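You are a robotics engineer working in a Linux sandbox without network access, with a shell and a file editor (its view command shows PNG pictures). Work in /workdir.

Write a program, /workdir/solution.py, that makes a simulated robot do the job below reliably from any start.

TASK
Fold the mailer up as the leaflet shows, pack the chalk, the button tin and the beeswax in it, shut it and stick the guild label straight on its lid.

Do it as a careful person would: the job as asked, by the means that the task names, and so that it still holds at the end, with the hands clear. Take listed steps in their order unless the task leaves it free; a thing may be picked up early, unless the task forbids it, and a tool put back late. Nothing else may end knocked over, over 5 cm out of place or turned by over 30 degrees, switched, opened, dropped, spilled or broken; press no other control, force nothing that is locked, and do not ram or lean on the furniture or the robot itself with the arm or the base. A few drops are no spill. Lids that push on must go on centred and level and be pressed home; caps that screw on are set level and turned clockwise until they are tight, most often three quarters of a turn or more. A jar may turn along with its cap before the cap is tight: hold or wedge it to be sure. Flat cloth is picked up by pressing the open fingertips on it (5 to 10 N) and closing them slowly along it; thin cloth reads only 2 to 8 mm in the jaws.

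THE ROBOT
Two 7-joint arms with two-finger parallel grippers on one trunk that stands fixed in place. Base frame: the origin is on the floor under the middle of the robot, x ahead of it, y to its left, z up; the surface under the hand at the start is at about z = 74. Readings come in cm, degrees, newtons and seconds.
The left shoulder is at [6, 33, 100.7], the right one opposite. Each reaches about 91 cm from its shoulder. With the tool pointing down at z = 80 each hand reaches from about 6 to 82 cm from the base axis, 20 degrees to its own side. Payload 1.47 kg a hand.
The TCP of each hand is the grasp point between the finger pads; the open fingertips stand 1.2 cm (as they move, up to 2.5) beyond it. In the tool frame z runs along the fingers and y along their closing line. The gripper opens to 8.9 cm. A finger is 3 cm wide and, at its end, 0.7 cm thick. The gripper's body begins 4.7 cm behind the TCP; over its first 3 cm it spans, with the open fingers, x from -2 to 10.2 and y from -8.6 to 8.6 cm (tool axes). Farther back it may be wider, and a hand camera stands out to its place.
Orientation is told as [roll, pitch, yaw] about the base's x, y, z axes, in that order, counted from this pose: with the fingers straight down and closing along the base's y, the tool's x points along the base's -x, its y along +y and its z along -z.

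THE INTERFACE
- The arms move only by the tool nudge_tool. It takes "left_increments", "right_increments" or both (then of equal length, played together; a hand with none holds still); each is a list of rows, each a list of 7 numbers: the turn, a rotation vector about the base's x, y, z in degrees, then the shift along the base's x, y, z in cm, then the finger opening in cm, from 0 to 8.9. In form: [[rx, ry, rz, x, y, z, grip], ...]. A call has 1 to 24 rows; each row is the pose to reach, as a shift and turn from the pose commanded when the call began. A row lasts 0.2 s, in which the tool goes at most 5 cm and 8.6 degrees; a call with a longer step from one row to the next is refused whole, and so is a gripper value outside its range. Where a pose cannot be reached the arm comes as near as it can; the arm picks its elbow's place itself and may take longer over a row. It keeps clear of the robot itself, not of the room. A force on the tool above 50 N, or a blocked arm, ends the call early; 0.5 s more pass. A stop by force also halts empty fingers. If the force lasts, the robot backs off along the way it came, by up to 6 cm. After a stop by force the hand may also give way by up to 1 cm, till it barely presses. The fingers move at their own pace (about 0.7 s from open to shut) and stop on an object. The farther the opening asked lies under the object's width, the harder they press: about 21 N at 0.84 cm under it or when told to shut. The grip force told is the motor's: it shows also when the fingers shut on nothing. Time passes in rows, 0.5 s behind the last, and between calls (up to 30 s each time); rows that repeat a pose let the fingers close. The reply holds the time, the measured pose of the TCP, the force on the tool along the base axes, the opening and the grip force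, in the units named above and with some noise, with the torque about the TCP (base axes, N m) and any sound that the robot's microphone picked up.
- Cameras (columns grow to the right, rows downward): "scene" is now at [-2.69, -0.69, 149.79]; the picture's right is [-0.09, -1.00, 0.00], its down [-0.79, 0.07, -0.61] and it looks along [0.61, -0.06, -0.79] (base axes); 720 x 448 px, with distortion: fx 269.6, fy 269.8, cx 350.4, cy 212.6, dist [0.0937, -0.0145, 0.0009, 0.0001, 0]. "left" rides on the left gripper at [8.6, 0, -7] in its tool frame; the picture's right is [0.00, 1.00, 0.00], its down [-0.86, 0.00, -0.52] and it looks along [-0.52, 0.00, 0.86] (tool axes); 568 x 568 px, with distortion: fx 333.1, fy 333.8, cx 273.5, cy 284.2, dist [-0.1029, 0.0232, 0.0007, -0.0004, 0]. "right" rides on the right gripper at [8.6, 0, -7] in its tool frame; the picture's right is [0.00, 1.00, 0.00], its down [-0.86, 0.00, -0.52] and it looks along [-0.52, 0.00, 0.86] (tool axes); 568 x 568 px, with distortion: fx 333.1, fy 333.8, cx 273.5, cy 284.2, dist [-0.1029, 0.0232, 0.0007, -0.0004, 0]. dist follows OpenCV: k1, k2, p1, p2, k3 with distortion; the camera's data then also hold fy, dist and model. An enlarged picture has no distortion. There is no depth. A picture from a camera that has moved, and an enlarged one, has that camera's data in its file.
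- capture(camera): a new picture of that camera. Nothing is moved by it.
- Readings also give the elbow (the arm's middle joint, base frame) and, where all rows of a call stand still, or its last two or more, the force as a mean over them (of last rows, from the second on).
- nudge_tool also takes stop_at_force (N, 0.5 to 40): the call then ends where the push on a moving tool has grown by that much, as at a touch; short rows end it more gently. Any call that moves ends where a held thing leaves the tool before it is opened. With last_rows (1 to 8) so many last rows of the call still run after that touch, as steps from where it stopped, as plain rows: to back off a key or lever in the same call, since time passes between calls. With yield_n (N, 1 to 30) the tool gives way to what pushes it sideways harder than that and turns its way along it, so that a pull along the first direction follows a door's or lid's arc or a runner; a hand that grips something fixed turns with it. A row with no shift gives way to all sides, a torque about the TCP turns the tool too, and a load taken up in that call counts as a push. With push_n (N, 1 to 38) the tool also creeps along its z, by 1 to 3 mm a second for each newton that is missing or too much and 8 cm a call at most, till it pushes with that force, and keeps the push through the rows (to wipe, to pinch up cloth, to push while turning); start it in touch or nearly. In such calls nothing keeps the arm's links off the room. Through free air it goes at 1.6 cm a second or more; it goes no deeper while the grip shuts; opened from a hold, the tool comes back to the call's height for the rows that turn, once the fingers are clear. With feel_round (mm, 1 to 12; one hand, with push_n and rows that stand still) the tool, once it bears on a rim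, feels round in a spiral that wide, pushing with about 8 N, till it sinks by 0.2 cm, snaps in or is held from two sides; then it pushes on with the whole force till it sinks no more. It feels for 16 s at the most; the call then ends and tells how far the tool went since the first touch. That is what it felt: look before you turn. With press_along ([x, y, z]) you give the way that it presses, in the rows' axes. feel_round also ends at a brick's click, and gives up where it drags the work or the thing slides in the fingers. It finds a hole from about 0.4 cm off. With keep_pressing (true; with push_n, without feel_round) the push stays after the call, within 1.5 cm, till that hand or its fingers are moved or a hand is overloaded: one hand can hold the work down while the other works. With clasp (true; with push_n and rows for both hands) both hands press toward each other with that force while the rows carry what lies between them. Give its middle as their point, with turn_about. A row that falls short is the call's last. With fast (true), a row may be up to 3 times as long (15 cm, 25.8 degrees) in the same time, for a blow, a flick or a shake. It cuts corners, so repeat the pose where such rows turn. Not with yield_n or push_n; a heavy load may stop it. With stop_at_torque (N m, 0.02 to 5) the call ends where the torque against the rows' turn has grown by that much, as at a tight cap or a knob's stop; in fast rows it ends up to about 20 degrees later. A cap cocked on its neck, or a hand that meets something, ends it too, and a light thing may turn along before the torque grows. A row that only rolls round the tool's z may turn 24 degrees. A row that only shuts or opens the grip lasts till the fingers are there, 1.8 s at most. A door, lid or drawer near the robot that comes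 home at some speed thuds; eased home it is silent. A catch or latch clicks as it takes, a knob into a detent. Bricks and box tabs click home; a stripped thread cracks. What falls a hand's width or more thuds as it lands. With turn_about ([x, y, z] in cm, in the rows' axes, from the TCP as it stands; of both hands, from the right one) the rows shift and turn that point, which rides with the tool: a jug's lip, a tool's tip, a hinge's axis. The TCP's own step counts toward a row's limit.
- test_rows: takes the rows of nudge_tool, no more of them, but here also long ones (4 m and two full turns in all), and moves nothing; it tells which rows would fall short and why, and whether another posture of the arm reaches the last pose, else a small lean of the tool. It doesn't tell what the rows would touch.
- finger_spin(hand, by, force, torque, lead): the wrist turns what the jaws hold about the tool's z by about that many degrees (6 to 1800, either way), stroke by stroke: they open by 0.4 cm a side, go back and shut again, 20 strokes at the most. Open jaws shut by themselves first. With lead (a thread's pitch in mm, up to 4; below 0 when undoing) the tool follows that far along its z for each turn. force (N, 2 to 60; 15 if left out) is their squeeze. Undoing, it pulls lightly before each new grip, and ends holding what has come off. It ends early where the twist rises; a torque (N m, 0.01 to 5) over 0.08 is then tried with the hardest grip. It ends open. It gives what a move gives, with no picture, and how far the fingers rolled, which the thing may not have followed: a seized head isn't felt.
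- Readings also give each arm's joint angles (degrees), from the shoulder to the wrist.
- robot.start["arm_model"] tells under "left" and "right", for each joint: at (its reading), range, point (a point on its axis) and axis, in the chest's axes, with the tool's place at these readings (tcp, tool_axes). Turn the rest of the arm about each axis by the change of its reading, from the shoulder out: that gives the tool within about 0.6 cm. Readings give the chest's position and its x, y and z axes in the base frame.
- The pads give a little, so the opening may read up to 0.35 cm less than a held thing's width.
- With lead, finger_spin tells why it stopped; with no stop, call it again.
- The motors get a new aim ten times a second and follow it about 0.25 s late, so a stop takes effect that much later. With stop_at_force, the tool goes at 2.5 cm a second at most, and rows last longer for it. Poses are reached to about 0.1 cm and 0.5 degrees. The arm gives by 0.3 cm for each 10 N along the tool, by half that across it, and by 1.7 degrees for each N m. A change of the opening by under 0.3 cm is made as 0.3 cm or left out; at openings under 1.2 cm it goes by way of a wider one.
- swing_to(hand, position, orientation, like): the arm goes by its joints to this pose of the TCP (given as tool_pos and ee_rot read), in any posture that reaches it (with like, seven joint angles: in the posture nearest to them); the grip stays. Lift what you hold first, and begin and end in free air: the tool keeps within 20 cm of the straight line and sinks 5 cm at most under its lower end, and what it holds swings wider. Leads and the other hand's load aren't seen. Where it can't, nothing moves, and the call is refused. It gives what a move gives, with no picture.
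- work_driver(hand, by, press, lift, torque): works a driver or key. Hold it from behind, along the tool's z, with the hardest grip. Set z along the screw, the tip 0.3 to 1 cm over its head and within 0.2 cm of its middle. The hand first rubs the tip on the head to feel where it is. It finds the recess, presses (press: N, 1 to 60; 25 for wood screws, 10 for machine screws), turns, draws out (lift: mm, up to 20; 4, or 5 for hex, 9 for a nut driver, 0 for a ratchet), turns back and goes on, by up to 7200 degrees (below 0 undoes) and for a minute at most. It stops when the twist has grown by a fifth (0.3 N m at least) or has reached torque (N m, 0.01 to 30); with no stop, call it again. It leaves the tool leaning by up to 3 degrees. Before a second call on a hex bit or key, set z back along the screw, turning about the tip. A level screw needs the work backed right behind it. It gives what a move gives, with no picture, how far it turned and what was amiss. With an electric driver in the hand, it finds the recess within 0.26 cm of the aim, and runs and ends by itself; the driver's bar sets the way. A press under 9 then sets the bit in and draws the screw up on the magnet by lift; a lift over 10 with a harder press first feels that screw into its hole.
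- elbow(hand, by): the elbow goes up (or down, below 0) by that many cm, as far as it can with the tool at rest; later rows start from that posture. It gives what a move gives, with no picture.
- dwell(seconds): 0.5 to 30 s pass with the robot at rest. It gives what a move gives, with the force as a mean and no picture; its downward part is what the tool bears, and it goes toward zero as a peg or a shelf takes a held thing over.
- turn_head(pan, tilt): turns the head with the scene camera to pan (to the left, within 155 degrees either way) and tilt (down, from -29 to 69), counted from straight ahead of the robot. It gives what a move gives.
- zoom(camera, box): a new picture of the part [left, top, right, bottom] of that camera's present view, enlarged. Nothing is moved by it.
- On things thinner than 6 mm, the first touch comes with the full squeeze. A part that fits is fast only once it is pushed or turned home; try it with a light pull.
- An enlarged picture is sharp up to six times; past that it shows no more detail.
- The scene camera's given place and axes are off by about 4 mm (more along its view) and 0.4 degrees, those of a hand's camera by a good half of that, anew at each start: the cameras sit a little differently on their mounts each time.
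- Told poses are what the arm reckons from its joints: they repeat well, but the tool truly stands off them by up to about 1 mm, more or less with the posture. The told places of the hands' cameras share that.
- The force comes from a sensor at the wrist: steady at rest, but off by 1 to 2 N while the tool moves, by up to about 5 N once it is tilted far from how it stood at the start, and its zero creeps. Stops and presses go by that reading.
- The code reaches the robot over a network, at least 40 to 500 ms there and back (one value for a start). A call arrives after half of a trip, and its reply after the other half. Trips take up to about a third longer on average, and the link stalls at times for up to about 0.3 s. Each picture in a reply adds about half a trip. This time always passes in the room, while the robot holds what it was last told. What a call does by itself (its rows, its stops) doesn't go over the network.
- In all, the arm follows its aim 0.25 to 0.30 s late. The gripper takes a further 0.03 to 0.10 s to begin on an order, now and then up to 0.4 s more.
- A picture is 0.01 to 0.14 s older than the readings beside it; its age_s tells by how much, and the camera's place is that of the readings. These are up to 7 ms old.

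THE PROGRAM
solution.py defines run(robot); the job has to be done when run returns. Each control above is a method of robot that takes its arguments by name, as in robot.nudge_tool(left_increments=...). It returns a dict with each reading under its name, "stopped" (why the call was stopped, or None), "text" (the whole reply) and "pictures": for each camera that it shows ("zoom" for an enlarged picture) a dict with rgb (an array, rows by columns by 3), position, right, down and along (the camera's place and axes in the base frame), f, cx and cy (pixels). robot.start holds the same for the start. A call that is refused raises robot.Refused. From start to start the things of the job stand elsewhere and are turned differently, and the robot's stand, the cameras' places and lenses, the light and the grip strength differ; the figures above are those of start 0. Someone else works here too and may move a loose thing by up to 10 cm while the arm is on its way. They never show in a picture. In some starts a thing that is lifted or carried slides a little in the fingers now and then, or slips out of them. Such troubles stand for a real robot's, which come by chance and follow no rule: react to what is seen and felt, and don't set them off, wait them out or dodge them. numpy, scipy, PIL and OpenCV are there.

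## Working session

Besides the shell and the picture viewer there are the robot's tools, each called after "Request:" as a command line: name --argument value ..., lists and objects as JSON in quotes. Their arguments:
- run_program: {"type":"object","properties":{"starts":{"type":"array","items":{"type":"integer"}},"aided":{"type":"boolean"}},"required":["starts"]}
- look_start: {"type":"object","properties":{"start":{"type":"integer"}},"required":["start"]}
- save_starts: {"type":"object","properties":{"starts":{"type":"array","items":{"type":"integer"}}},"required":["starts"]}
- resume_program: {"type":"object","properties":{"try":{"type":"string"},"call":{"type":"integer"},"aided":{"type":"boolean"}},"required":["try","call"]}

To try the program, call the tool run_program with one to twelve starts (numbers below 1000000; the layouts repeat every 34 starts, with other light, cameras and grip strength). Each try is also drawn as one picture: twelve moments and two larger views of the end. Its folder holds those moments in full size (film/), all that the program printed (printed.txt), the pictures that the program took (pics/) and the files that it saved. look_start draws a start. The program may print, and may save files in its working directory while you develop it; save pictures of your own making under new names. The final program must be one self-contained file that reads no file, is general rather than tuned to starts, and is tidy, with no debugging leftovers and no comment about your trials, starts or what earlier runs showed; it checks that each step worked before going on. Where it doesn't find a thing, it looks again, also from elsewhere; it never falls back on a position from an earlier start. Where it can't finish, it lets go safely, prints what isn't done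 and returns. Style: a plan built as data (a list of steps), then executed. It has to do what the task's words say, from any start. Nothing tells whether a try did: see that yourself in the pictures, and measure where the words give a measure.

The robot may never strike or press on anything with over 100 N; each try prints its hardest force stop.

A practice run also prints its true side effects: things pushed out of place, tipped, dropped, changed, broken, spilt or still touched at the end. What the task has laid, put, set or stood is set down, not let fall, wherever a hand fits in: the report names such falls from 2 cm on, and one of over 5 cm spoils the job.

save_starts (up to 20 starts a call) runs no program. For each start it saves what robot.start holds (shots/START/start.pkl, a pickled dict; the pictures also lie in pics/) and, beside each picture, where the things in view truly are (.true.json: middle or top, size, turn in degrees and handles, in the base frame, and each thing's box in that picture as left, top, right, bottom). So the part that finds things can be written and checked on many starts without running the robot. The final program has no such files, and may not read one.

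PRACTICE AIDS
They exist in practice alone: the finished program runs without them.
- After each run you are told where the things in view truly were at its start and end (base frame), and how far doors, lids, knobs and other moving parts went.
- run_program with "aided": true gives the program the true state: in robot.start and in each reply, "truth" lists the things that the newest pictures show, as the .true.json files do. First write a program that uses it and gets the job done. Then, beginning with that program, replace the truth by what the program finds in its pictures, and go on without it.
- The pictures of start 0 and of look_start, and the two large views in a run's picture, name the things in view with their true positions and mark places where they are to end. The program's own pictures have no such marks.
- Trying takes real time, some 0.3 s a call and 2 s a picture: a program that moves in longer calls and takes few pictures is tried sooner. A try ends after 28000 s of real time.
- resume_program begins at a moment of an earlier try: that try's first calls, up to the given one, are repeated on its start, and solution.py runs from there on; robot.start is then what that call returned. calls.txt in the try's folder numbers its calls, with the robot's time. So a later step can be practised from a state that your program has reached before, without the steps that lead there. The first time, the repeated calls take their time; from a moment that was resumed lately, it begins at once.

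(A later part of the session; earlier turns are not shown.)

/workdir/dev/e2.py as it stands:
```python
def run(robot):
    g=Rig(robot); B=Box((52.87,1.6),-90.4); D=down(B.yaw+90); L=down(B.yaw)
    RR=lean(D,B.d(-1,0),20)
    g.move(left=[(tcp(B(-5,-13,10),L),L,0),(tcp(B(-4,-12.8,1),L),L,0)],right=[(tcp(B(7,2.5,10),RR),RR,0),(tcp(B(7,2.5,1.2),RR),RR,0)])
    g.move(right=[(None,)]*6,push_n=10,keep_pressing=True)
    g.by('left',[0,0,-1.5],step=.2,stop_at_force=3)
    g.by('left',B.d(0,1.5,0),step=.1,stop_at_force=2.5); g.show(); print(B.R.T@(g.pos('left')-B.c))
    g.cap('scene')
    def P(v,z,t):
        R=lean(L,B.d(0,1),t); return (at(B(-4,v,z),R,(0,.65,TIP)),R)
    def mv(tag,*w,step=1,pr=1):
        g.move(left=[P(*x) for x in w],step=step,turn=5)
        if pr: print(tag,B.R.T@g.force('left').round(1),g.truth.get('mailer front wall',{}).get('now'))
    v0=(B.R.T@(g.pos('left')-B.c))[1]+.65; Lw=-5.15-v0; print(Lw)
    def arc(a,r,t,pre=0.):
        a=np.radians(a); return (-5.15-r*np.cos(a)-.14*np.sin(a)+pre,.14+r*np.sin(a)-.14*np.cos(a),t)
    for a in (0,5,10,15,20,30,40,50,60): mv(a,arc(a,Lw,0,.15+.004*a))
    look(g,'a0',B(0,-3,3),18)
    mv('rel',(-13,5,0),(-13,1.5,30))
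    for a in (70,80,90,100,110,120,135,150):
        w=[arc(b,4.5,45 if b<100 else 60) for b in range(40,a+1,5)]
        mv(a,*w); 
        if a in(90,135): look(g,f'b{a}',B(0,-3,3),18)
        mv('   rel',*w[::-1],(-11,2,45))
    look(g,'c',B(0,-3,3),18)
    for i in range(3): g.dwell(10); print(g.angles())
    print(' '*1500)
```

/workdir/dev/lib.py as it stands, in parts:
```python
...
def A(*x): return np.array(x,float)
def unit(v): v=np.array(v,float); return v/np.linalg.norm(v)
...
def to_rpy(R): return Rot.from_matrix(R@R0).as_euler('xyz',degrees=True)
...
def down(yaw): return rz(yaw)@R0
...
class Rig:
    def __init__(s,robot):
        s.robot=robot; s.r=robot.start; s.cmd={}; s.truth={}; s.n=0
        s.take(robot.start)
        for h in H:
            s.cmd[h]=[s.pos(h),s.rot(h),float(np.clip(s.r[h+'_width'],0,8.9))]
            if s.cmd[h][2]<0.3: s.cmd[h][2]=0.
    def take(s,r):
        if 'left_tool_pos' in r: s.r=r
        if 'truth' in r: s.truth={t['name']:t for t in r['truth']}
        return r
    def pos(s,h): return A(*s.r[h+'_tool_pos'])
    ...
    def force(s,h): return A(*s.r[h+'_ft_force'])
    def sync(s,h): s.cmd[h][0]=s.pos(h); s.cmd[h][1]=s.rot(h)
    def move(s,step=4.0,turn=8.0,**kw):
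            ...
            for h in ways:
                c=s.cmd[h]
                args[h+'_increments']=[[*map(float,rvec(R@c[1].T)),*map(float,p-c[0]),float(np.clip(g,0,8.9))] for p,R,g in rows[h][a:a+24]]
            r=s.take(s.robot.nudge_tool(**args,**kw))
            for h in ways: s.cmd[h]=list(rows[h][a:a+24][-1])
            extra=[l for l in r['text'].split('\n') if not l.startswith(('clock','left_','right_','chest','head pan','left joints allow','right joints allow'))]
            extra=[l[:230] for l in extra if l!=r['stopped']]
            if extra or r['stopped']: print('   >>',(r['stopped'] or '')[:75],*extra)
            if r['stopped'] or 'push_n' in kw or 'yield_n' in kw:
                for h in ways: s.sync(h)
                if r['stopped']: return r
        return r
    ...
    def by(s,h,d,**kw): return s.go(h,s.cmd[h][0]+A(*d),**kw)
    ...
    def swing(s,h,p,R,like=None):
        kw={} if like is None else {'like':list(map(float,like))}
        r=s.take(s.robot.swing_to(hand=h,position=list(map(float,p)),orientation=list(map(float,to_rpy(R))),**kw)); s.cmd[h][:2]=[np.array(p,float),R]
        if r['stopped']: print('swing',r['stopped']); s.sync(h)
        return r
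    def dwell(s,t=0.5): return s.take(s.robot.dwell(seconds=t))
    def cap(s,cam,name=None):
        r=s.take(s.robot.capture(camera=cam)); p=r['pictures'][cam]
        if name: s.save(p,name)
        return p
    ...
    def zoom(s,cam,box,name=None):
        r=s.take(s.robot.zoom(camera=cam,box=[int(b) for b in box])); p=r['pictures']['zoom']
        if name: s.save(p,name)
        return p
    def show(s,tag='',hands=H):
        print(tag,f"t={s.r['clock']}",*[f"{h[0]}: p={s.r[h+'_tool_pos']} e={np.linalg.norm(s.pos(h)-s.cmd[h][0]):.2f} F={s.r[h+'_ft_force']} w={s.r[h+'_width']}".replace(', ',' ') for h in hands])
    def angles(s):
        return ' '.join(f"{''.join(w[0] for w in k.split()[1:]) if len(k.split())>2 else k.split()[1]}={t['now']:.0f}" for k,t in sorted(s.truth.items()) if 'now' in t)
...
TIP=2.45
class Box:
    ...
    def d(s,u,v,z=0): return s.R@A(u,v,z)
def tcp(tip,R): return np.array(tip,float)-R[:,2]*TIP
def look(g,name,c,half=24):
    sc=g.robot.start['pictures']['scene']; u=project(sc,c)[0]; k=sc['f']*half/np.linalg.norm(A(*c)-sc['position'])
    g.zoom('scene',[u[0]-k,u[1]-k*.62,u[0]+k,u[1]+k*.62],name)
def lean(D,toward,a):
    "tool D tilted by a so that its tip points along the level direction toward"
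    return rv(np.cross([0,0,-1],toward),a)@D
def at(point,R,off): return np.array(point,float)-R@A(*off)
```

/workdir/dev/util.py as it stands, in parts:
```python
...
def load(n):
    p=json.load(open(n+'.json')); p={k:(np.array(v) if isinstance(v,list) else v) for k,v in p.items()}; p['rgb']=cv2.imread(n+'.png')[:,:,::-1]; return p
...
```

Request:
run_program --starts '[2]' --aided true

```text
start 2: the program ran to its end; ended at 139 s after 41 calls; force stops 0; side effects: none; picture: runs/008_start2/film.png
truly, at the start (base frame, cm): mailer middle [52.9, 1.6, 74.1], turned -90.0 degrees; chalk middle [74.9, 25.7, 74.8], turned -118.0 degrees; mailer inside top [53.3, 1.6, 74.3], turned -90.0 degrees; button tin middle [59.6, 41.2, 74.8], turned 105.0 degrees; beeswax middle [65.1, 22.5, 74.8], turned -157.0 degrees; guild label middle [55.4, -39.6, 81.6], turned -74.0 degrees; mailer right inner wall middle [52.7, -17.5, 74.1], turned to -0.0 degrees (shut 90.0, open 0.0); mailer right wall top middle [52.7, -14.2, 74.1], turned to -0.0 degrees (shut 90.0, open 0.0); mailer right outer wall middle [52.8, -10.8, 74.1], turned to -0.0 degrees (shut 90.0, open 0.0); mailer right back ear middle [60.8, -9.7, 74.1], turned to 0.0 degrees (shut 90.0, open 0.0); label feeder middle [60.5, -38.1, 77.7], turned -74.0 degrees; mailer right front ear middle [44.7, -9.6, 74.1], turned to -0.0 degrees (shut 90.0, open 0.0); mailer left inner wall middle [53.0, 20.7, 74.1], turned to -0.0 degrees (shut 90.0, open 0.0); mailer right lid wing middle [69.0, -9.0, 74.1], turned to 0.0 degrees (shut 90.0, open 0.0); mailer left wall top middle [53.0, 17.4, 74.1], turned to -0.0 degrees (shut 90.0, open 0.0); mailer left outer wall middle [53.0, 14.0,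 74.1], turned to -0.0 degrees (shut 90.0, open 0.0)
truly, at the end (base frame, cm): mailer middle [52.9, 1.6, 74.1], turned -90.0 degrees; chalk middle [74.9, 25.7, 74.8], turned -118.0 degrees; mailer inside top [53.3, 1.6, 74.3], turned -90.0 degrees; button tin middle [59.6, 41.2, 74.8], turned 105.0 degrees; beeswax middle [65.1, 22.5, 74.8], turned -157.0 degrees; guild label middle [55.4, -39.6, 81.6], turned -74.0 degrees; mailer right outer wall middle [52.8, -10.8, 74.1], turned to -0.0 degrees (shut 90.0, open 0.0); mailer right back ear middle [60.8, -9.7, 74.1], turned to 0.0 degrees (shut 90.0, open 0.0); mailer back wall middle [61.1, 1.5, 74.1], turned to -0.0 degrees (shut 90.0, open 0.0); mailer right wall top middle [52.7, -14.2, 74.1], turned to -0.0 degrees (shut 90.0, open 0.0); mailer right front ear middle [44.7, -9.6, 74.1], turned to -0.0 degrees (shut 90.0, open 0.0); mailer front wall middle [44.7, 1.6, 74.1], turned to 0.0 degrees (shut 90.0, open 0.0); mailer left front ear middle [44.9, 12.9, 74.1], turned to -0.0 degrees (shut 90.0, open 0.0); mailer right inner wall middle [52.7, -17.5, 74.1], turned to -0.0 degrees (shut 90.0, open 0.0); mailer right lid wing middle [69.0, -9.0, 74.1], turned to 0.0 degrees (shut 90.0, open 0.0); mailer lid middle [69.1, 1.5, 74.1], turned to -0.0 degrees (shut 90.0, open 0.0)
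truly, parts that move: mailer right inner wall turns from 90 (shut) to 0 (open) degrees: -0 at the start, -0 to -0 on the way, -0 at the end; mailer right wall top turns from 90 (shut) to 0 (open) degrees: -0 at the start, -0 to -0 on the way, -0 at the end; mailer right outer wall turns from 90 (shut) to 0 (open) degrees: -0 at the start, -0 to -0 on the way, -0 at the end; mailer right back ear turns from 90 (shut) to 0 (open) degrees: 0 at the start, 0 to 0 on the way, 0 at the end; mailer right front ear turns from 90 (shut) to 0 (open) degrees: -0 at the start, -0 to -0 on the way, -0 at the end; mailer left inner wall turns from 90 (shut) to 0 (open) degrees: -0 at the start, -0 to -0 on the way, -0 at the end; mailer right lid wing turns from 90 (shut) to 0 (open) degrees: 0 at the start, 0 to 0 on the way, 0 at the end; mailer left wall top turns from 90 (shut) to 0 (open) degrees: -0 at the start, -0 to -0 on the way, -0 at the end
   0.        ] 0.0
rel [0.19999513 0.00139625 0.2       ] 0.0
70 [ 0.10069569 -0.09929944  0.1       ] 0.0
   rel [ 0.199297    0.10139382 -0.1       ] 0.0
80 [ 0.20139138 -0.19859887 -0.1       ] 0.0
   rel [0.09999756 0.00069813 0.1       ] 0.0
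90 [ 0.10069569 -0.09929944 -0.1       ] 0.0
   rel [ 0.09999756  0.00069813 -0.1       ] 0.0
100 [ 0.20069325 -0.09860131  0.1       ] 0.0
   rel [-0.09860131 -0.20069325  0.        ] 0.0
110 [0.19999513 0.00139625 0.1       ] 0.0
   rel [-0.00069813  0.09999756  0.        ] 0.0
120 [ 0.10069569 -0.09929944  0.        ] 0.0
   rel [ 0.09999756  0.00069813 -0.2       ] 0.0
135 [0.29929456 0.10209194 0.        ] 0.0
   rel [0.19999513 0.00139625 0.        ] 0.0
150 [ 0.09999756  0.00069813 -0.3       ] 0.0
   rel [0.09999756 0.00069813 0.        ] 0.0
bw=-0 fw=0 lfe=-0 lid=-0 rbe=0 rfe=-0 riw=-0 rlw=0 row=-0 rwt=-0
bw=-0 fw=0 lfe=-0 lid=-0 rbe=0 rfe=-0 riw=-0 rlw=0 row=-0 rwt=-0
bw=-0 fw=0 lfe=-0 lid=-0 rbe=0 rfe=-0 riw=-0 rlw=0 row=-0 rwt=-0
```

```bash
cd /workdir; dev/pr | head -20; dev/sheet 2 500 '[abc]*'
```

```text
   >>  left hand out of reach, approached as far as the arm can: row 12 (row 12: joint 7 at its end (1 is at the shoulder); short by 1.7 cm and 5.0 degrees)
   >>  left hand out of reach, approached as far as the arm can: row 1 (row 1: joint 2, 7 at its end (1 is at the shoulder); short by 0.3 cm and 1.0 degrees)
 t=9.7 l: p=[40.12 8.14 85.63] e=10.10 F=[0.3 0.0 0.0] w=0.0 r: p=[55.31 -4.92 82.59] e=1.49 F=[0.0 -0.2 0.1] w=0.0
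[ -6.45082956 -12.79534673  11.63      ]
6.995346733842453
0 [0.19999513 0.00139625 0.        ] 0.0
5 [0.09929944 0.10069569 0.        ] 0.0
10 [-0.00069813  0.09999756 -0.2       ] 0.0
15 [-0.09999756 -0.00069813  0.1       ] 0.0
20 [-0.10069569  0.09929944 -0.1       ] 0.0
30 [ 0.20069325 -0.09860131  0.        ] 0.0
40 [ 0.19999513  0.00139625 -0.1       ] 0.0
50 [ 0.09929944  0.10069569 -0.1       ] 0.0
60 [-0.10139382  0.199297    0.        ] 0.0
rel [0.19999513 0.00139625 0.2       ] 0.0
70 [ 0.10069569 -0.09929944  0.1       ] 0.0
   rel [ 0.199297    0.10139382 -0.1       ] 0.0
80 [ 0.20139138 -0.19859887 -0.1       ] 0.0
   rel [0.09999756 0.00069813 0.1       ] 0.0
90 [ 0.10069569 -0.09929944 -0.1       ] 0.0
/workdir/runs/008_start2 4
```

View /tmp/s.png

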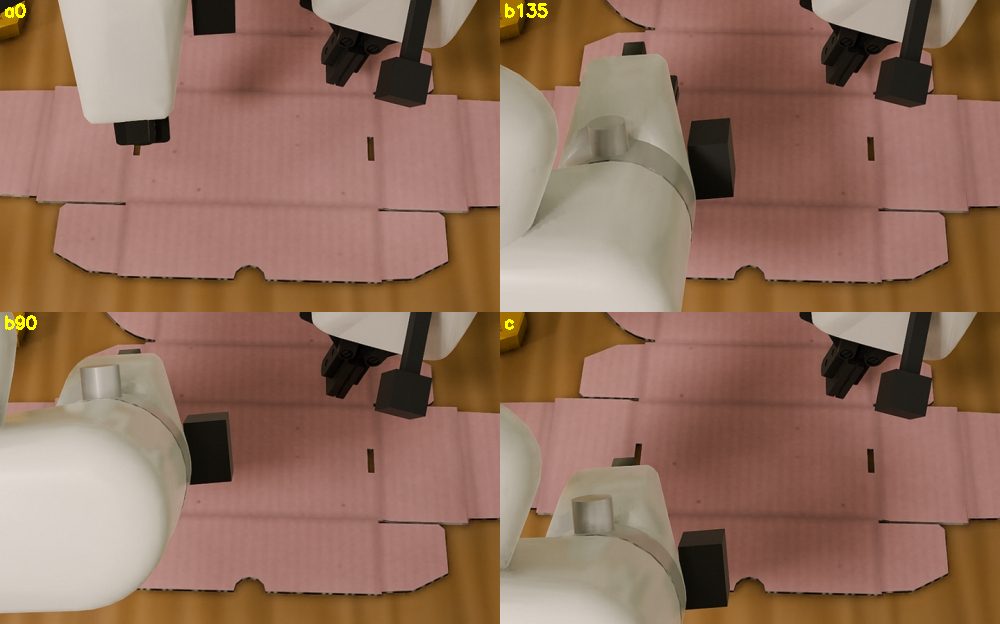

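```bash
cd /workdir; python3 - <<'E'
s=open('/workdir/dev/lib.py').read()
s=s.replace("""            if r['stopped'] or 'push_n' in kw or 'yield_n' in kw:
                for h in ways: s.sync(h)
                if r['stopped']: return r""","""            short='out of reach' in r['text']
            if r['stopped'] or short or 'push_n' in kw or 'yield_n' in kw:
                for h in ways: s.sync(h)
                if short: raise RuntimeError('short '+str([s.r[h+'_joint angles'] for h in H]))
                if r['stopped']: return r""")
s=s.replace("        s.take(robot.start)\n","        s.take(robot.start); s.kin={h:Kin(robot.start.get('arm_model',ARM_MODEL)[h],A(*robot.start['chest position'])) for h in H}\n")
s=s.replace("    def dwell(s,","""    def fly(s,h,p,R):
        q,c=s.kin[h].best(p,R,s.r[h+'_joint angles'])
        return s.swing(h,p,R,q)
    def dwell(s,""")
import pickle
am=pickle.load(open('/workdir/shots/0/start.pkl','rb'))['arm_model']
s+='ARM_MODEL='+repr(am)+'''
class Kin:
    def __init__(s,m,chest):
        s.q0=np.radians(m['at']); s.lim=np.radians(m['range']); s.pt=np.array(m['point'])+chest; s.ax=np.array([unit(a) for a in m['axis']])
        s.tcp=A(*m['tcp'])+chest; s.R=Rot.from_matrix(np.array(m['tool_axes']).T).as_matrix()
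        s.side=np.sign(s.pt[0,1])
    def fk(s,q):
        Rs=Rot.from_rotvec(s.ax*(q-s.q0)[:,None]).as_matrix(); R=np.eye(3); t=np.zeros(3); P=[];X=[]
        for i in range(7):
            P.append(R@s.pt[i]+t); X.append(R@s.ax[i]); t=t+R@(s.pt[i]-Rs[i]@s.pt[i]); R=R@Rs[i]
        return R@s.tcp+t,R@s.R,np.array(P),np.array(X)
    def ik(s,p,R,q,it=60):
        q=np.array(q,float)
        for _ in range(it):
            t,T,P,X=s.fk(q); e=np.r_[(p-t)/30,Rot.from_matrix(R@T.T).as_rotvec()]
            if np.linalg.norm(e)<1e-3: break
            J=np.vstack([np.cross(X,t-P).T/30,X.T]); d=J.T@np.linalg.solve(J@J.T+1e-3*np.eye(6),e)
            q=q+d*min(1,.4/np.abs(d).max()); q[6]=(q[6]+np.pi)%(2*np.pi)-np.pi
            q[:6]=np.clip(q[:6],s.lim[:6,0],s.lim[:6,1])
        return q,np.linalg.norm(e)
    def best(s,p,R,now=None):
        out=[]
        for seed in ([30,-20,0,110,0,80,0],[0,20,30,110,0,80,0],[-20,30,60,110,-30,80,0],[40,30,0,110,40,80,0],[40,30,0,110,-40,80,0]):
            q,e=s.ik(np.array(p,float),R,np.radians(seed))
            P=s.fk(q)[2]; m=np.degrees(np.minimum(q-s.lim[:,0],s.lim[:,1]-q)).min()
            out.append((1000*e+max(0,20-m)-P[3,2]*.5+.1*abs(np.degrees(q[4])),np.degrees(q),e))
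        c,q,e=min(out,key=lambda x:x[0]); return q,e
'''
open('/workdir/dev/lib.py','w').write(s)
s=open('/workdir/dev/e2.py').read()
s=s.replace("    g.move(left=[(tcp(B(-5,-13,10)","    g.fly('left',tcp(B(-15,-13,18),L),L); print(g.r['left_joint angles'])\n    g.move(left=[(tcp(B(-5,-13,10)").replace("B.R.T@g.force('left').round(1)","(B.R.T@g.force('left')).round(1)")
open('/workdir/dev/e2.py','w').write(s)
E
cat > /tmp/a.py <<'E'
import sys; sys.path.insert(0,'/workdir/dev')
from util import *
k={h:Kin(ARM_MODEL[h],A(0,0,100.7)) for h in H}
print(k['right'].fk(np.radians([-35.8, -28.6, 51.0, 153.1, 113.1, 97.4, -81.1]))[0], to_rpy(k['right'].fk(np.radians([-35.8, -28.6, 51.0, 153.1, 113.1, 97.4, -81.1]))[1]))
for h in H:
  for yaw in (0,90,180,270):
    print(h,yaw,*[np.round(x,2) for x in k[h].best(A(48,0,80),down(yaw))])
E
python3 /tmp/a.py; dev/mk dev/e2.py
```

```text
[ 35.323453     0.92474504 106.1392176 ] [ -90.22519915   40.43647787 -178.92424872]
left 0 [  42.49   25.17   -4.6   113.02    2.92   41.92 -143.86] 0.0
left 90 [ 39.86  25.09  -1.82 113.06   1.14  41.84 -52.64] 0.0
left 180 [ 35.21  25.11   3.13 113.06  -1.99  41.88  39.51] 0.0
left 270 [ 29.76  25.36   8.94 113.02  -5.68  42.02 132.06] 0.0
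right 0 [  42.5    25.17   -4.61  113.02    2.94   41.92 -143.86] 0.0
right 90 [ 29.77  25.38   8.91 112.98  -5.66  42.04 132.05] 0.0
right 180 [ 35.21  25.15   3.13 113.01  -1.98  41.9   39.53] 0.0
right 270 [ 39.86  25.1   -1.81 113.05   1.14  41.85 -52.61] 0.0
ok
```

Request:
run_program --starts '[2]' --aided true

```text
start 2: the program ran to its end; ended at 148 s after 42 calls; force stops 0; side effects: swap box is still touched; picture: runs/009_start2/film.png
truly, at the start (base frame, cm): mailer middle [52.9, 1.6, 74.1], turned -90.0 degrees; chalk middle [74.9, 25.7, 74.8], turned -118.0 degrees; mailer inside top [53.3, 1.6, 74.3], turned -90.0 degrees; button tin middle [59.6, 41.2, 74.8], turned 105.0 degrees; beeswax middle [65.1, 22.5, 74.8], turned -157.0 degrees; guild label middle [55.4, -39.6, 81.6], turned -74.0 degrees; mailer right inner wall middle [52.7, -17.5, 74.1], turned to -0.0 degrees (shut 90.0, open 0.0); mailer right wall top middle [52.7, -14.2, 74.1], turned to -0.0 degrees (shut 90.0, open 0.0); mailer right outer wall middle [52.8, -10.8, 74.1], turned to -0.0 degrees (shut 90.0, open 0.0); mailer right back ear middle [60.8, -9.7, 74.1], turned to 0.0 degrees (shut 90.0, open 0.0); label feeder middle [60.5, -38.1, 77.7], turned -74.0 degrees; mailer right front ear middle [44.7, -9.6, 74.1], turned to -0.0 degrees (shut 90.0, open 0.0); mailer left inner wall middle [53.0, 20.7, 74.1], turned to -0.0 degrees (shut 90.0, open 0.0); mailer right lid wing middle [69.0, -9.0, 74.1], turned to 0.0 degrees (shut 90.0, open 0.0); mailer left wall top middle [53.0, 17.4, 74.1], turned to -0.0 degrees (shut 90.0, open 0.0); mailer left outer wall middle [53.0, 14.0, 74.1], turned to -0.0 degrees (shut 90.0, open 0.0)
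truly, at the end (base frame, cm): mailer middle [53.0, 1.8, 74.1], turned -91.0 degrees; chalk middle [74.9, 25.7, 74.8], turned -118.0 degrees; mailer inside top [53.4, 1.8, 74.3], turned -91.0 degrees; button tin middle [59.6, 41.2, 74.8], turned 105.0 degrees; beeswax middle [65.1, 22.5, 74.8], turned -157.0 degrees; guild label middle [55.4, -39.6, 81.6], turned -74.0 degrees; mailer right outer wall middle [52.9, -10.6, 74.2], turned to 0.0 degrees (shut 90.0, open 0.0); mailer right back ear middle [61.0, -9.5, 74.2], turned to 0.0 degrees (shut 90.0, open 0.0); mailer front wall middle [44.9, 1.9, 74.2], turned to 0.0 degrees (shut 90.0, open 0.0); mailer right wall top middle [52.9, -14.0, 74.2], turned to -0.0 degrees (shut 90.0, open 0.0); mailer left front ear middle [45.1, 13.2, 74.2], turned to -0.0 degrees (shut 90.0, open 0.0); mailer back wall middle [61.3, 1.7, 74.1], turned to 0.0 degrees (shut 90.0, open 0.0); mailer right front ear middle [44.9, -9.3, 74.2], turned to 0.0 degrees (shut 90.0, open 0.0); mailer right inner wall middle [52.8, -17.3, 74.2], turned to -0.0 degrees (shut 90.0, open 0.0); mailer right lid wing middle [69.2, -8.8, 74.1], turned to 0.0 degrees (shut 90.0, open 0.0); mailer lid middle [69.3, 1.7, 74.2], turned to -0.0 degrees (shut 90.0, open 0.0)
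truly, parts that move: mailer right inner wall turns from 90 (shut) to 0 (open) degrees: -0 at the start, -0 to -0 on the way, -0 at the end; mailer right wall top turns from 90 (shut) to 0 (open) degrees: -0 at the start, -0 to -0 on the way, -0 at the end; mailer right outer wall turns from 90 (shut) to 0 (open) degrees: -0 at the start, -0 to -0 on the way, 0 at the end; mailer right back ear turns from 90 (shut) to 0 (open) degrees: 0 at the start, 0 to 0 on the way, 0 at the end; mailer right front ear turns from 90 (shut) to 0 (open) degrees: -0 at the start, -0 to -0 on the way, 0 at the end; mailer left inner wall turns from 90 (shut) to 0 (open) degrees: -0 at the start, -0 to -0 on the way, -0 at the end; mailer right lid wing turns from 90 (shut) to 0 (open) degrees: 0 at the start, 0 to 0 on the way, 0 at the end; mailer left wall top turns from 90 (shut) to 0 (open) degrees: -0 at the start, -0 to -0 on the way, -0 at the end
.3 l: p=[41.06 5.68 76.41] e=0.00 F=[0.2 0.0 0.1] w=0.0 r: p=[55.47 -5.81 76.65] e=0.05 F=[-1.4 -2.8 9.2] w=0.0
[ -3.99745189 -11.83819574   2.41      ]
6.038195740646392
0 [ 0.3 -0.5  1. ] -0.0
5 [0.1 0.  0. ] -0.0
10 [-0.1  0.1  0. ] -0.0
15 [-0.1  0.2 -0.1] 0.0
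20 [ 0.1  0.1 -0.1] 0.0
30 [-0.1  0.1 -0.2] 0.0
40 [ 0.  -0.1 -0.1] 0.0
50 [-0.1 -0.1  0.1] 0.0
60 [ 0.1  0.  -0.1] 0.0
rel [ 0.4 -0.1 -0.1] 0.0
70 [ 0.1 -0.1  0. ] 0.0
   rel [0.2 0.  0. ] 0.0
80 [ 0.2 -0.3 -0.1] 0.0
   rel [0.2 0.1 0.1] 0.0
90 [0.2 0.  0. ] 0.0
   rel [0.1 0.  0.1] 0.0
100 [-0.1 -0.3  0. ] 0.0
   rel [0.3 0.2 0.1] 0.0
110 [ 0.  -0.2  0. ] 0.0
   rel [-0.2  0.1  0.1] 0.0
120 [ 0.3 -0.1 -0.2] 0.0
   rel [ 0.1 -0.1 -0.1] 0.0
135 [ 0.2 -0.2  0. ] 0.0
   rel [0.1 0.1 0. ] 0.0
150 [ 0.1  0.  -0.1] 0.0
   rel [ 0.   0.  -0.1] 0.0
bw=0 fw=0 lfe=-0 lid=-0 rbe=0 rfe=0 riw=-0 rlw=0 row=0 rwt=-0
bw=0 fw=0 lfe=-0 lid=-0 rbe=0 rfe=0 riw=-0 rlw=0 row=0 rwt=-0
bw=0 fw=0 lfe=-0 lid=-0 rbe=0 rfe=0 riw=-0 rlw=0 row=0 rwt=-0
```

```bash
cd /workdir; dev/pr | head -8; dev/sheet 2 500 '[abc]*'
```

```text
[34.9, -16.4, -8.7, 137.5, -3.0, 58.9, 117.7]
   >> stopped in row 8 (left hand): the force on the tool changed by as much as w
   >> stopped in row 12 (left hand): the force on the tool changed by as much as 
 t=17.3 l: p=[41.06 5.68 76.41] e=0.00 F=[0.2 0.0 0.1] w=0.0 r: p=[55.47 -5.81 76.65] e=0.05 F=[-1.4 -2.8 9.2] w=0.0
[ -3.99745189 -11.83819574   2.41      ]
6.038195740646392
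0 [ 0.3 -0.5  1. ] -0.0
5 [0.1 0.  0. ] -0.0
/workdir/runs/009_start2 4
```

View /tmp/s.png

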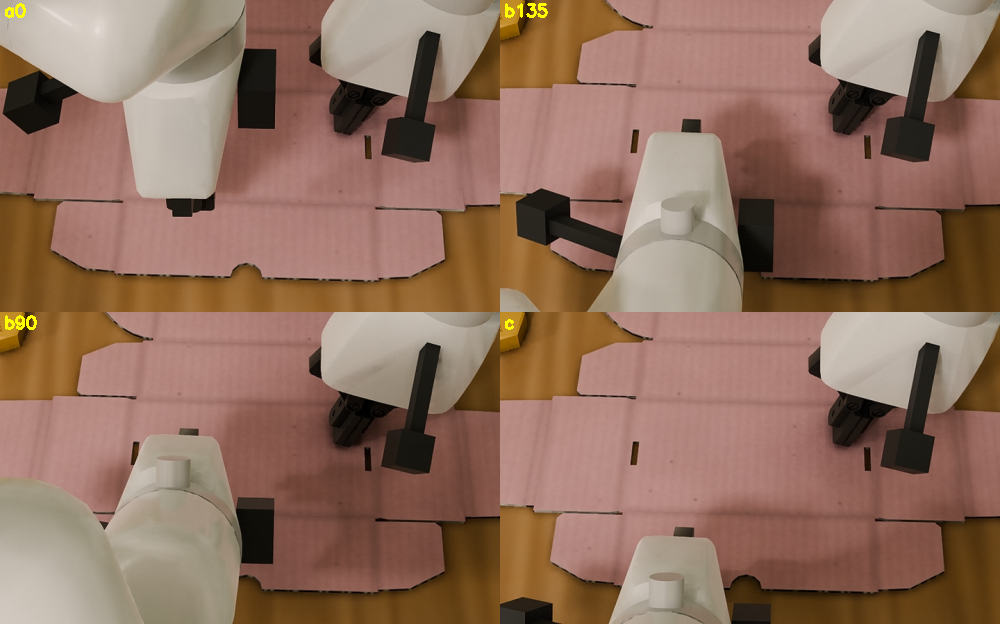

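```bash
cd /workdir; cat > dev/e2.py <<'E'
def run(robot):
    g=Rig(robot); B=Box((52.87,1.6),-90.4); D=down(B.yaw+90); L=down(B.yaw)
    RR=lean(down(B.yaw),B.d(-1,0),35); U=-2.8
    g.fly('left',tcp(B(-15,-13,18),L),L)
    g.move(left=[(tcp(B(-5,-13,10),L),L,0),(tcp(B(U,-12.6,1),L),L,0)],right=[(tcp(B(7,0,14),RR),RR,6),(tcp(B(6.5,0,1.6),RR),RR,6)])
    g.move(right=[(None,)]*6,push_n=18,keep_pressing=True)
    g.by('left',[0,0,-1.5],step=.2,stop_at_force=3)
    g.by('left',B.d(0,1.5,0),step=.1,stop_at_force=2.5); g.show(); print(B.R.T@(g.pos('left')-B.c))
    g.cap('scene')
    def P(v,z,t):
        R=lean(L,B.d(0,1),t); return (at(B(U,v,z),R,(0,.65,TIP)),R)
    def mv(tag,*w,step=1,pr=1):
        g.move(left=[P(*x) for x in w],step=step,turn=5)
        a=g.truth.get('mailer front wall',{}).get('now')
        if pr: print(tag,(B.R.T@g.force('left')).round(1),a)
        return a
    v0=(B.R.T@(g.pos('left')-B.c))[1]+.65; Lw=-5.15-v0; print(Lw)
    def arc(a,r,t,pre=0.):
        a=np.radians(a); return (-5.15-r*np.cos(a)-.14*np.sin(a)+pre,.14+r*np.sin(a)-.14*np.cos(a),t)
    for a in (0,5,10,15,20,30,40,50,60): x=mv(a,arc(a,Lw,0,.2+.004*a))
    look(g,'a0',B(0,-3,3),18)
    if x is not None and x<30: return
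    mv('rel',(-13,5,0),(-13,1.5,30))
    for a in (70,80,90,100,110,120,135,150):
        w=[arc(b,4.5,45 if b<100 else 60) for b in range(40,a+1,5)]
        mv(a,*w); 
        if a in(90,135): look(g,f'b{a}',B(0,-3,3),18)
        mv('   rel',*w[::-1],(-11,2,45))
    look(g,'c',B(0,-3,3),18)
    for i in range(3): g.dwell(10); print(g.angles())
E
dev/mk dev/e2.py
```

```text
ok
```

Request:
run_program --starts '[2]' --aided true

```text
start 2: the program ran to its end; ended at 31 s after 16 calls; force stops 0; side effects: swap box is still touched; picture: runs/010_start2/film.png
truly, at the start (base frame, cm): mailer middle [52.9, 1.6, 74.1], turned -90.0 degrees; chalk middle [74.9, 25.7, 74.8], turned -118.0 degrees; mailer inside top [53.3, 1.6, 74.3], turned -90.0 degrees; button tin middle [59.6, 41.2, 74.8], turned 105.0 degrees; beeswax middle [65.1, 22.5, 74.8], turned -157.0 degrees; guild label middle [55.4, -39.6, 81.6], turned -74.0 degrees; mailer right inner wall middle [52.7, -17.5, 74.1], turned to -0.0 degrees (shut 90.0, open 0.0); mailer right wall top middle [52.7, -14.2, 74.1], turned to -0.0 degrees (shut 90.0, open 0.0); mailer right outer wall middle [52.8, -10.8, 74.1], turned to -0.0 degrees (shut 90.0, open 0.0); mailer right back ear middle [60.8, -9.7, 74.1], turned to 0.0 degrees (shut 90.0, open 0.0); label feeder middle [60.5, -38.1, 77.7], turned -74.0 degrees; mailer right front ear middle [44.7, -9.6, 74.1], turned to -0.0 degrees (shut 90.0, open 0.0); mailer left inner wall middle [53.0, 20.7, 74.1], turned to -0.0 degrees (shut 90.0, open 0.0); mailer right lid wing middle [69.0, -9.0, 74.1], turned to 0.0 degrees (shut 90.0, open 0.0); mailer left wall top middle [53.0, 17.4, 74.1], turned to -0.0 degrees (shut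 90.0, open 0.0); mailer left outer wall middle [53.0, 14.0, 74.1], turned to -0.0 degrees (shut 90.0, open 0.0)
truly, at the end (base frame, cm): mailer middle [53.1, 2.0, 74.1], turned -91.0 degrees; chalk middle [74.9, 25.7, 74.8], turned -118.0 degrees; mailer inside top [53.5, 2.0, 74.3], turned -91.0 degrees; button tin middle [59.6, 41.2, 74.8], turned 105.0 degrees; beeswax middle [65.1, 22.5, 74.8], turned -157.0 degrees; guild label middle [55.4, -39.6, 81.6], turned -74.0 degrees; mailer right outer wall middle [52.9, -10.4, 74.1], turned to 0.0 degrees (shut 90.0, open 0.0); mailer front wall middle [44.9, 2.1, 74.2], turned to 0.0 degrees (shut 90.0, open 0.0); mailer right wall top middle [52.9, -13.8, 74.2], turned to -0.0 degrees (shut 90.0, open 0.0); mailer right back ear middle [61.0, -9.4, 74.2], turned to 0.0 degrees (shut 90.0, open 0.0); mailer right front ear middle [44.9, -9.2, 74.2], turned to 0.0 degrees (shut 90.0, open 0.0); mailer back wall middle [61.3, 1.9, 74.2], turned to 0.0 degrees (shut 90.0, open 0.0); mailer left front ear middle [45.2, 13.3, 74.2], turned to -0.0 degrees (shut 90.0, open 0.0); mailer right inner wall middle [52.8, -17.1, 74.2], turned to -0.0 degrees (shut 90.0, open 0.0); mailer left outer wall middle [53.2, 14.4, 74.2], turned to 0.1 degrees (shut 90.0, open 0.0); mailer right lid wing middle [69.2, -8.7, 74.2], turned to 0.0 degrees (shut 90.0, open 0.0)
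truly, parts that move: mailer right inner wall turns from 90 (shut) to 0 (open) degrees: -0 at the start, -0 to -0 on the way, -0 at the end; mailer right wall top turns from 90 (shut) to 0 (open) degrees: -0 at the start, -0 to -0 on the way, -0 at the end; mailer right outer wall turns from 90 (shut) to 0 (open) degrees: -0 at the start, -0 to -0 on the way, 0 at the end; mailer right back ear turns from 90 (shut) to 0 (open) degrees: 0 at the start, 0 to 0 on the way, 0 at the end; mailer right front ear turns from 90 (shut) to 0 (open) degrees: -0 at the start, -0 to -0 on the way, 0 at the end; mailer left inner wall turns from 90 (shut) to 0 (open) degrees: -0 at the start, -0 to -0 on the way, -0 at the end; mailer right lid wing turns from 90 (shut) to 0 (open) degrees: 0 at the start, 0 to 0 on the way, 0 at the end; mailer left wall top turns from 90 (shut) to 0 (open) degrees: -0 at the start, -0 to -0 on the way, -0 at the end
   >> stopped in row 8 (left hand): the force on the tool changed by as much as w
   >> stopped in row 5 (left hand): the force on the tool changed by as much as w
 t=17.4 l: p=[40.56 4.44 76.41] e=0.00 F=[0.1 -0.2 0.2] w=0.0 r: p=[53.0 -5.37 76.8] e=0.02 F=[-2.5 -5.6 16.3] w=6.16
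[ -2.75399148 -12.32952679   2.41      ]
6.529526793229618
0 [0.1 0.  0. ] 0.0
5 [ 0.1 -0.1  0.1] 0.0
10 [-0.1 -0.  -0.1] 0.0
15 [-0.2 -0.  -0.1] 0.0
20 [0.1 0.1 0. ] 0.0
30 [-0.   0.2 -0.1] 0.0
40 [-0.   0.2 -0.1] 0.0
50 [-0.2 -0.2  0.1] 0.0
60 [0.2 0.1 0. ] 0.0
```

```bash
cd /workdir; cat >> dev/lib.py <<'E'
def true_box(g):
    T=g.truth; m=T['mailer']; c=A(*m['centre'][:2]); yaw=m['yaw']
    loc={'mailer left outer wall':(-9.3,0),'mailer right outer wall':(9.3,0),'mailer front wall':(0,-5.15),'mailer back wall':(0,5.15)}
    an=[]
    for n,y0 in (('mailer left outer wall',90),('mailer right outer wall',-90),('mailer front wall',180),('mailer back wall',0)):
        if n in T: a=T[n]['axis']; an.append((np.degrees(np.arctan2(a[1],a[0]))-y0-yaw+180)%360-180)
    if an: yaw+=np.clip(np.mean(an),-.5,.5)
    return Box(c,yaw)
E
python3 - <<'E'
s=open('/workdir/dev/e2.py').read()
a=s.index("    g.move(right=[(None,)]*6"); b=s.index("    def P(")
s=s[:a]+"""    g.move(right=[(None,)]*6,push_n=18,keep_pressing=True,press_along=[0,0,-1])
    g.by('left',[0,0,-1.5],step=.2,stop_at_force=3)
    g.cap('scene'); B=true_box(g); print(B.c,B.yaw); g.show()
"""+s[b:]
s=s.replace("v0=(B.R.T@(g.pos('left')-B.c))[1]+.65; Lw=-5.15-v0; print(Lw)","Lw=6.1")
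s=s.replace("for a in (0,5,10,15,20,30,40,50,60): x=mv(a,arc(a,Lw,0,.2+.004*a))","mv(0,(-11.6,.02,0),(-11.3,.02,0),(-11.1,.02,0),(-10.95,.02,0),arc(3,Lw,0,.3),arc(6,Lw,0,.3))\n    for a in (10,15,20,30,40,50,60): x=mv(a,arc(a,Lw,0,.3+.004*a))")
open('/workdir/dev/e2.py','w').write(s)
E
dev/mk dev/e2.py
```

```text
ok
```

Request:
run_program --starts '[2]' --aided true

```text
start 2: the program ran to its end; ended at 29 s after 14 calls; force stops 0; side effects: swap box is still touched; picture: runs/011_start2/film.png
truly, at the start (base frame, cm): mailer middle [52.9, 1.6, 74.1], turned -90.0 degrees; chalk middle [74.9, 25.7, 74.8], turned -118.0 degrees; mailer inside top [53.3, 1.6, 74.3], turned -90.0 degrees; button tin middle [59.6, 41.2, 74.8], turned 105.0 degrees; beeswax middle [65.1, 22.5, 74.8], turned -157.0 degrees; guild label middle [55.4, -39.6, 81.6], turned -74.0 degrees; mailer right inner wall middle [52.7, -17.5, 74.1], turned to -0.0 degrees (shut 90.0, open 0.0); mailer right wall top middle [52.7, -14.2, 74.1], turned to -0.0 degrees (shut 90.0, open 0.0); mailer right outer wall middle [52.8, -10.8, 74.1], turned to -0.0 degrees (shut 90.0, open 0.0); mailer right back ear middle [60.8, -9.7, 74.1], turned to 0.0 degrees (shut 90.0, open 0.0); label feeder middle [60.5, -38.1, 77.7], turned -74.0 degrees; mailer right front ear middle [44.7, -9.6, 74.1], turned to -0.0 degrees (shut 90.0, open 0.0); mailer left inner wall middle [53.0, 20.7, 74.1], turned to -0.0 degrees (shut 90.0, open 0.0); mailer right lid wing middle [69.0, -9.0, 74.1], turned to 0.0 degrees (shut 90.0, open 0.0); mailer left wall top middle [53.0, 17.4, 74.1], turned to -0.0 degrees (shut 90.0, open 0.0); mailer left outer wall middle [53.0, 14.0, 74.1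], turned to -0.0 degrees (shut 90.0, open 0.0)
truly, at the end (base frame, cm): mailer middle [52.9, 1.6, 74.1], turned -90.0 degrees; chalk middle [74.9, 25.7, 74.8], turned -118.0 degrees; mailer inside top [53.3, 1.6, 74.3], turned -90.0 degrees; button tin middle [59.6, 41.2, 74.8], turned 105.0 degrees; beeswax middle [65.1, 22.5, 74.8], turned -157.0 degrees; guild label middle [55.4, -39.6, 81.6], turned -74.0 degrees; mailer right outer wall middle [52.8, -10.8, 74.1], turned to 0.0 degrees (shut 90.0, open 0.0); mailer front wall middle [44.8, 1.7, 74.2], turned to 0.0 degrees (shut 90.0, open 0.0); mailer right wall top middle [52.8, -14.2, 74.2], turned to -0.0 degrees (shut 90.0, open 0.0); mailer right back ear middle [60.9, -9.7, 74.1], turned to 0.0 degrees (shut 90.0, open 0.0); mailer right front ear middle [44.8, -9.6, 74.2], turned to 0.0 degrees (shut 90.0, open 0.0); mailer left front ear middle [45.0, 12.9, 74.2], turned to -0.0 degrees (shut 90.0, open 0.0); mailer right inner wall middle [52.8, -17.5, 74.2], turned to -0.0 degrees (shut 90.0, open 0.0); mailer back wall middle [61.1, 1.6, 74.2], turned to 0.0 degrees (shut 90.0, open 0.0); mailer left outer wall middle [53.0, 14.0, 74.2], turned to -0.0 degrees (shut 90.0, open 0.0); mailer right lid wing middle [69.1, -8.9, 74.2], turned to 0.0 degrees (shut 90.0, open 0.0)
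truly, parts that move: mailer right inner wall turns from 90 (shut) to 0 (open) degrees: -0 at the start, -0 to -0 on the way, -0 at the end; mailer right wall top turns from 90 (shut) to 0 (open) degrees: -0 at the start, -0 to -0 on the way, -0 at the end; mailer right outer wall turns from 90 (shut) to 0 (open) degrees: -0 at the start, -0 to -0 on the way, 0 at the end; mailer right back ear turns from 90 (shut) to 0 (open) degrees: 0 at the start, 0 to 0 on the way, 0 at the end; mailer right front ear turns from 90 (shut) to 0 (open) degrees: -0 at the start, -0 to -0 on the way, 0 at the end; mailer left inner wall turns from 90 (shut) to 0 (open) degrees: -0 at the start, -0 to -0 on the way, -0 at the end; mailer right lid wing turns from 90 (shut) to 0 (open) degrees: 0 at the start, 0 to 0 on the way, 0 at the end; mailer left wall top turns from 90 (shut) to 0 (open) degrees: -0 at the start, -0 to -0 on the way, -0 at the end
   >> stopped in row 8 (left hand): the force on the tool changed by as much as w
[52.9  1.6 74. ] -90.5
 t=15.6 l: p=[40.22 4.47 76.41] e=0.00 F=[0.2 0.1 0.1] w=0.0 r: p=[52.86 -6.25 76.81] e=0.00 F=[-3.1 -2.5 17.6] w=6.16
0 [0.1 0.  0. ] 0.0
10 [ 0.   0.  -0.2] 0.0
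15 [-0.1  0.2 -0.2] 0.0
20 [-0.1 -0.1 -0.4] 0.0
30 [0.  0.  0.1] 0.0
40 [-0.1 -0.   0. ] 0.0
50 [-0.1 -0.  -0.2] 0.0
60 [-0.2 -0.   0. ] 0.0
```

```bash
cd /workdir; python3 - <<'E'
s=open('/workdir/dev/e2.py').read()
a=s.index("    mv(0,(-11.6")
s=s[:a]+"""    for v in (-11.5,-11.3,-11.2,-11.1,-11.0,-10.9,-10.8):
        mv(v,(v,-.03,0),(v,-.03,0)); print('   ',(B.R.T@(g.pos('left')-B.c)).round(2),g.force('right'),g.truth['mailer']['centre'])
    g.zoom('left',[200,280,350,430],'a1')
    for z in (.1,.2,.4,.8,1.4):
        v=-10.8+z*z/12; mv(z,(v,z,0),(v,z,0)); print('   ',(B.R.T@(g.pos('left')-B.c)).round(2),g.force('right'))
    g.zoom('left',[200,280,350,430],'a2')
"""
open('/workdir/dev/e3.py','w').write(s)
E
dev/mk dev/e3.py
```

```text
ok
```

Request:
run_program --starts '[2]' --aided true

```text
start 2: the program ran to its end; ended at 36 s after 19 calls; force stops 0; side effects: swap box is still touched; picture: runs/012_start2/film.png
truly, at the start (base frame, cm): mailer middle [52.9, 1.6, 74.1], turned -90.0 degrees; chalk middle [74.9, 25.7, 74.8], turned -118.0 degrees; mailer inside top [53.3, 1.6, 74.3], turned -90.0 degrees; button tin middle [59.6, 41.2, 74.8], turned 105.0 degrees; beeswax middle [65.1, 22.5, 74.8], turned -157.0 degrees; guild label middle [55.4, -39.6, 81.6], turned -74.0 degrees; mailer right inner wall middle [52.7, -17.5, 74.1], turned to -0.0 degrees (shut 90.0, open 0.0); mailer right wall top middle [52.7, -14.2, 74.1], turned to -0.0 degrees (shut 90.0, open 0.0); mailer right outer wall middle [52.8, -10.8, 74.1], turned to -0.0 degrees (shut 90.0, open 0.0); mailer right back ear middle [60.8, -9.7, 74.1], turned to 0.0 degrees (shut 90.0, open 0.0); label feeder middle [60.5, -38.1, 77.7], turned -74.0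 degrees; mailer right front ear middle [44.7, -9.6, 74.1], turned to -0.0 degrees (shut 90.0, open 0.0); mailer left inner wall middle [53.0, 20.7, 74.1], turned to -0.0 degrees (shut 90.0, open 0.0); mailer right lid wing middle [69.0, -9.0, 74.1], turned to 0.0 degrees (shut 90.0, open 0.0); mailer left wall top middle [53.0, 17.4, 74.1], turned to -0.0 degrees (shut 90.0, open 0.0); mailer left outer wall middle [53.0, 14.0, 74.1], turned to -0.0 degrees (shut 90.0, open 0.0)
truly, at the end (base frame, cm): mailer middle [53.2, 1.6, 74.1], turned -91.0 degrees; chalk middle [74.9, 25.7, 74.8], turned -118.0 degrees; mailer inside top [53.6, 1.6, 74.3], turned -91.0 degrees; button tin middle [59.6, 41.2, 74.8], turned 105.0 degrees; beeswax middle [65.1, 22.5, 74.8], turned -157.0 degrees; guild label middle [55.4, -39.6, 81.6], turned -74.0 degrees; mailer right outer wall middle [52.9, -10.8, 74.1], turned to 0.0 degrees (shut 90.0, open 0.0); mailer front wall middle [45.0, 1.8, 74.2], turned to 0.3 degrees (shut 90.0, open 0.0); mailer right wall top middle [52.8, -14.1, 74.2], turned to -0.0 degrees (shut 90.0, open 0.0); mailer right back ear middle [61.0, -9.8, 74.1], turned to 0.0 degrees (shut 90.0, open 0.0); mailer right front ear middle [44.9, -9.4, 74.2], turned to 0.0 degrees (shut 90.0, open 0.0); mailer left front ear middle [45.4, 13.1, 74.2], turned to -0.0 degrees (shut 90.0, open 0.0); mailer right inner wall middle [52.7, -17.4, 74.2], turned to -0.0 degrees (shut 90.0, open 0.0); mailer back wall middle [61.4, 1.4, 74.2], turned to 0.0 degrees (shut 90.0, open 0.0); mailer left outer wall middle [53.5, 14.0, 74.2], turned to 0.0 degrees (shut 90.0, open 0.0); mailer right lid wing middle [69.2, -9.2, 74.1], turned to 0.0 degrees (shut 90.0,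 open 0.0)
truly, parts that move: mailer right inner wall turns from 90 (shut) to 0 (open) degrees: -0 at the start, -0 to -0 on the way, -0 at the end; mailer right wall top turns from 90 (shut) to 0 (open) degrees: -0 at the start, -0 to -0 on the way, -0 at the end; mailer right outer wall turns from 90 (shut) to 0 (open) degrees: -0 at the start, -0 to -0 on the way, 0 at the end; mailer right back ear turns from 90 (shut) to 0 (open) degrees: 0 at the start, 0 to 0 on the way, 0 at the end; mailer right front ear turns from 90 (shut) to 0 (open) degrees: -0 at the start, -0 to -0 on the way, 0 at the end; mailer left inner wall turns from 90 (shut) to 0 (open) degrees: -0 at the start, -0 to -0 on the way, -0 at the end; mailer right lid wing turns from 90 (shut) to 0 (open) degrees: 0 at the start, 0 to 0 on the way, 0 at the end; mailer left wall top turns from 90 (shut) to 0 (open) degrees: -0 at the start, -0 to -0 on the way, -0 at the end
   >> stopped in row 8 (left hand): the force on the tool changed by as much as w
[52.9  1.6 74. ] -90.57293869768345
 t=15.4 l: p=[40.23 4.46 76.41] e=0.00 F=[0.2 0.0 0.1] w=0.0 r: p=[52.9 -6.28 76.8] e=0.01 F=[-3.7 -4.3 18.4] w=6.19
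-11.5 [-0.3 -0.3  1. ] 0.0
    [ -2.84 -12.15   2.37] [-3.4 -4.3 18.2] [52.9, 1.6, 74.1]
-11.3 [ 0.  -0.1  0. ] 0.0
    [ -2.85 -11.97   2.4 ] [-3.5 -4.1 18.2] [52.9, 1.6, 74.1]
-11.2 [ 0. -2.  0.] 0.0
    [ -2.87 -11.91   2.41] [-3.1 -3.9 18.4] [52.9, 1.6, 74.1]
-11.1 [-0.8 -3.5  0.6] 0.0
    [ -2.9  -11.82   2.41] [-2.7 -3.7 18. ] [53.0, 1.6, 74.1]
-11.0 [-2.1 -4.6  1.5] 0.0
    [ -2.91 -11.79   2.41] [-2.5 -3.4 17.9] [53.0, 1.6, 74.1]
-10.9 [-2.3 -5.5  1.9] 0.0
    [ -2.9  -11.73   2.39] [-2.  -3.3 17.5] [53.0, 1.6, 74.1]
-10.8 [-2.7 -6.4  2.5] 0.0
    [ -2.92 -11.68   2.39] [-1.7 -3.1 17.5] [53.1, 1.6, 74.1]
0.1 [-1.8 -4.6 -0.3] 0.2
    [ -2.95 -11.61   2.41] [-1.5 -2.5 17.4]
0.2 [-1.8 -4.4 -0.6] 1.1
    [ -2.96 -11.6    2.52] [-1.3 -2.5 17.3]
0.4 [-1.6 -4.1 -1. ] 3.0
    [ -2.96 -11.54   2.69] [-1.3 -2.4 17.2]
0.8 [0.2 0.  0. ] 0.3
    [ -2.87 -11.44   3.09] [-1.4 -2.3 17. ]
1.4 [-0.1  0.1 -0.1] 0.3
    [ -2.87 -11.26   3.8 ] [-1.3 -2.  17. ]
```

```bash
cd /workdir; dev/sheet 2 450 'a*'
```

```text
/workdir/runs/012_start2 2
```

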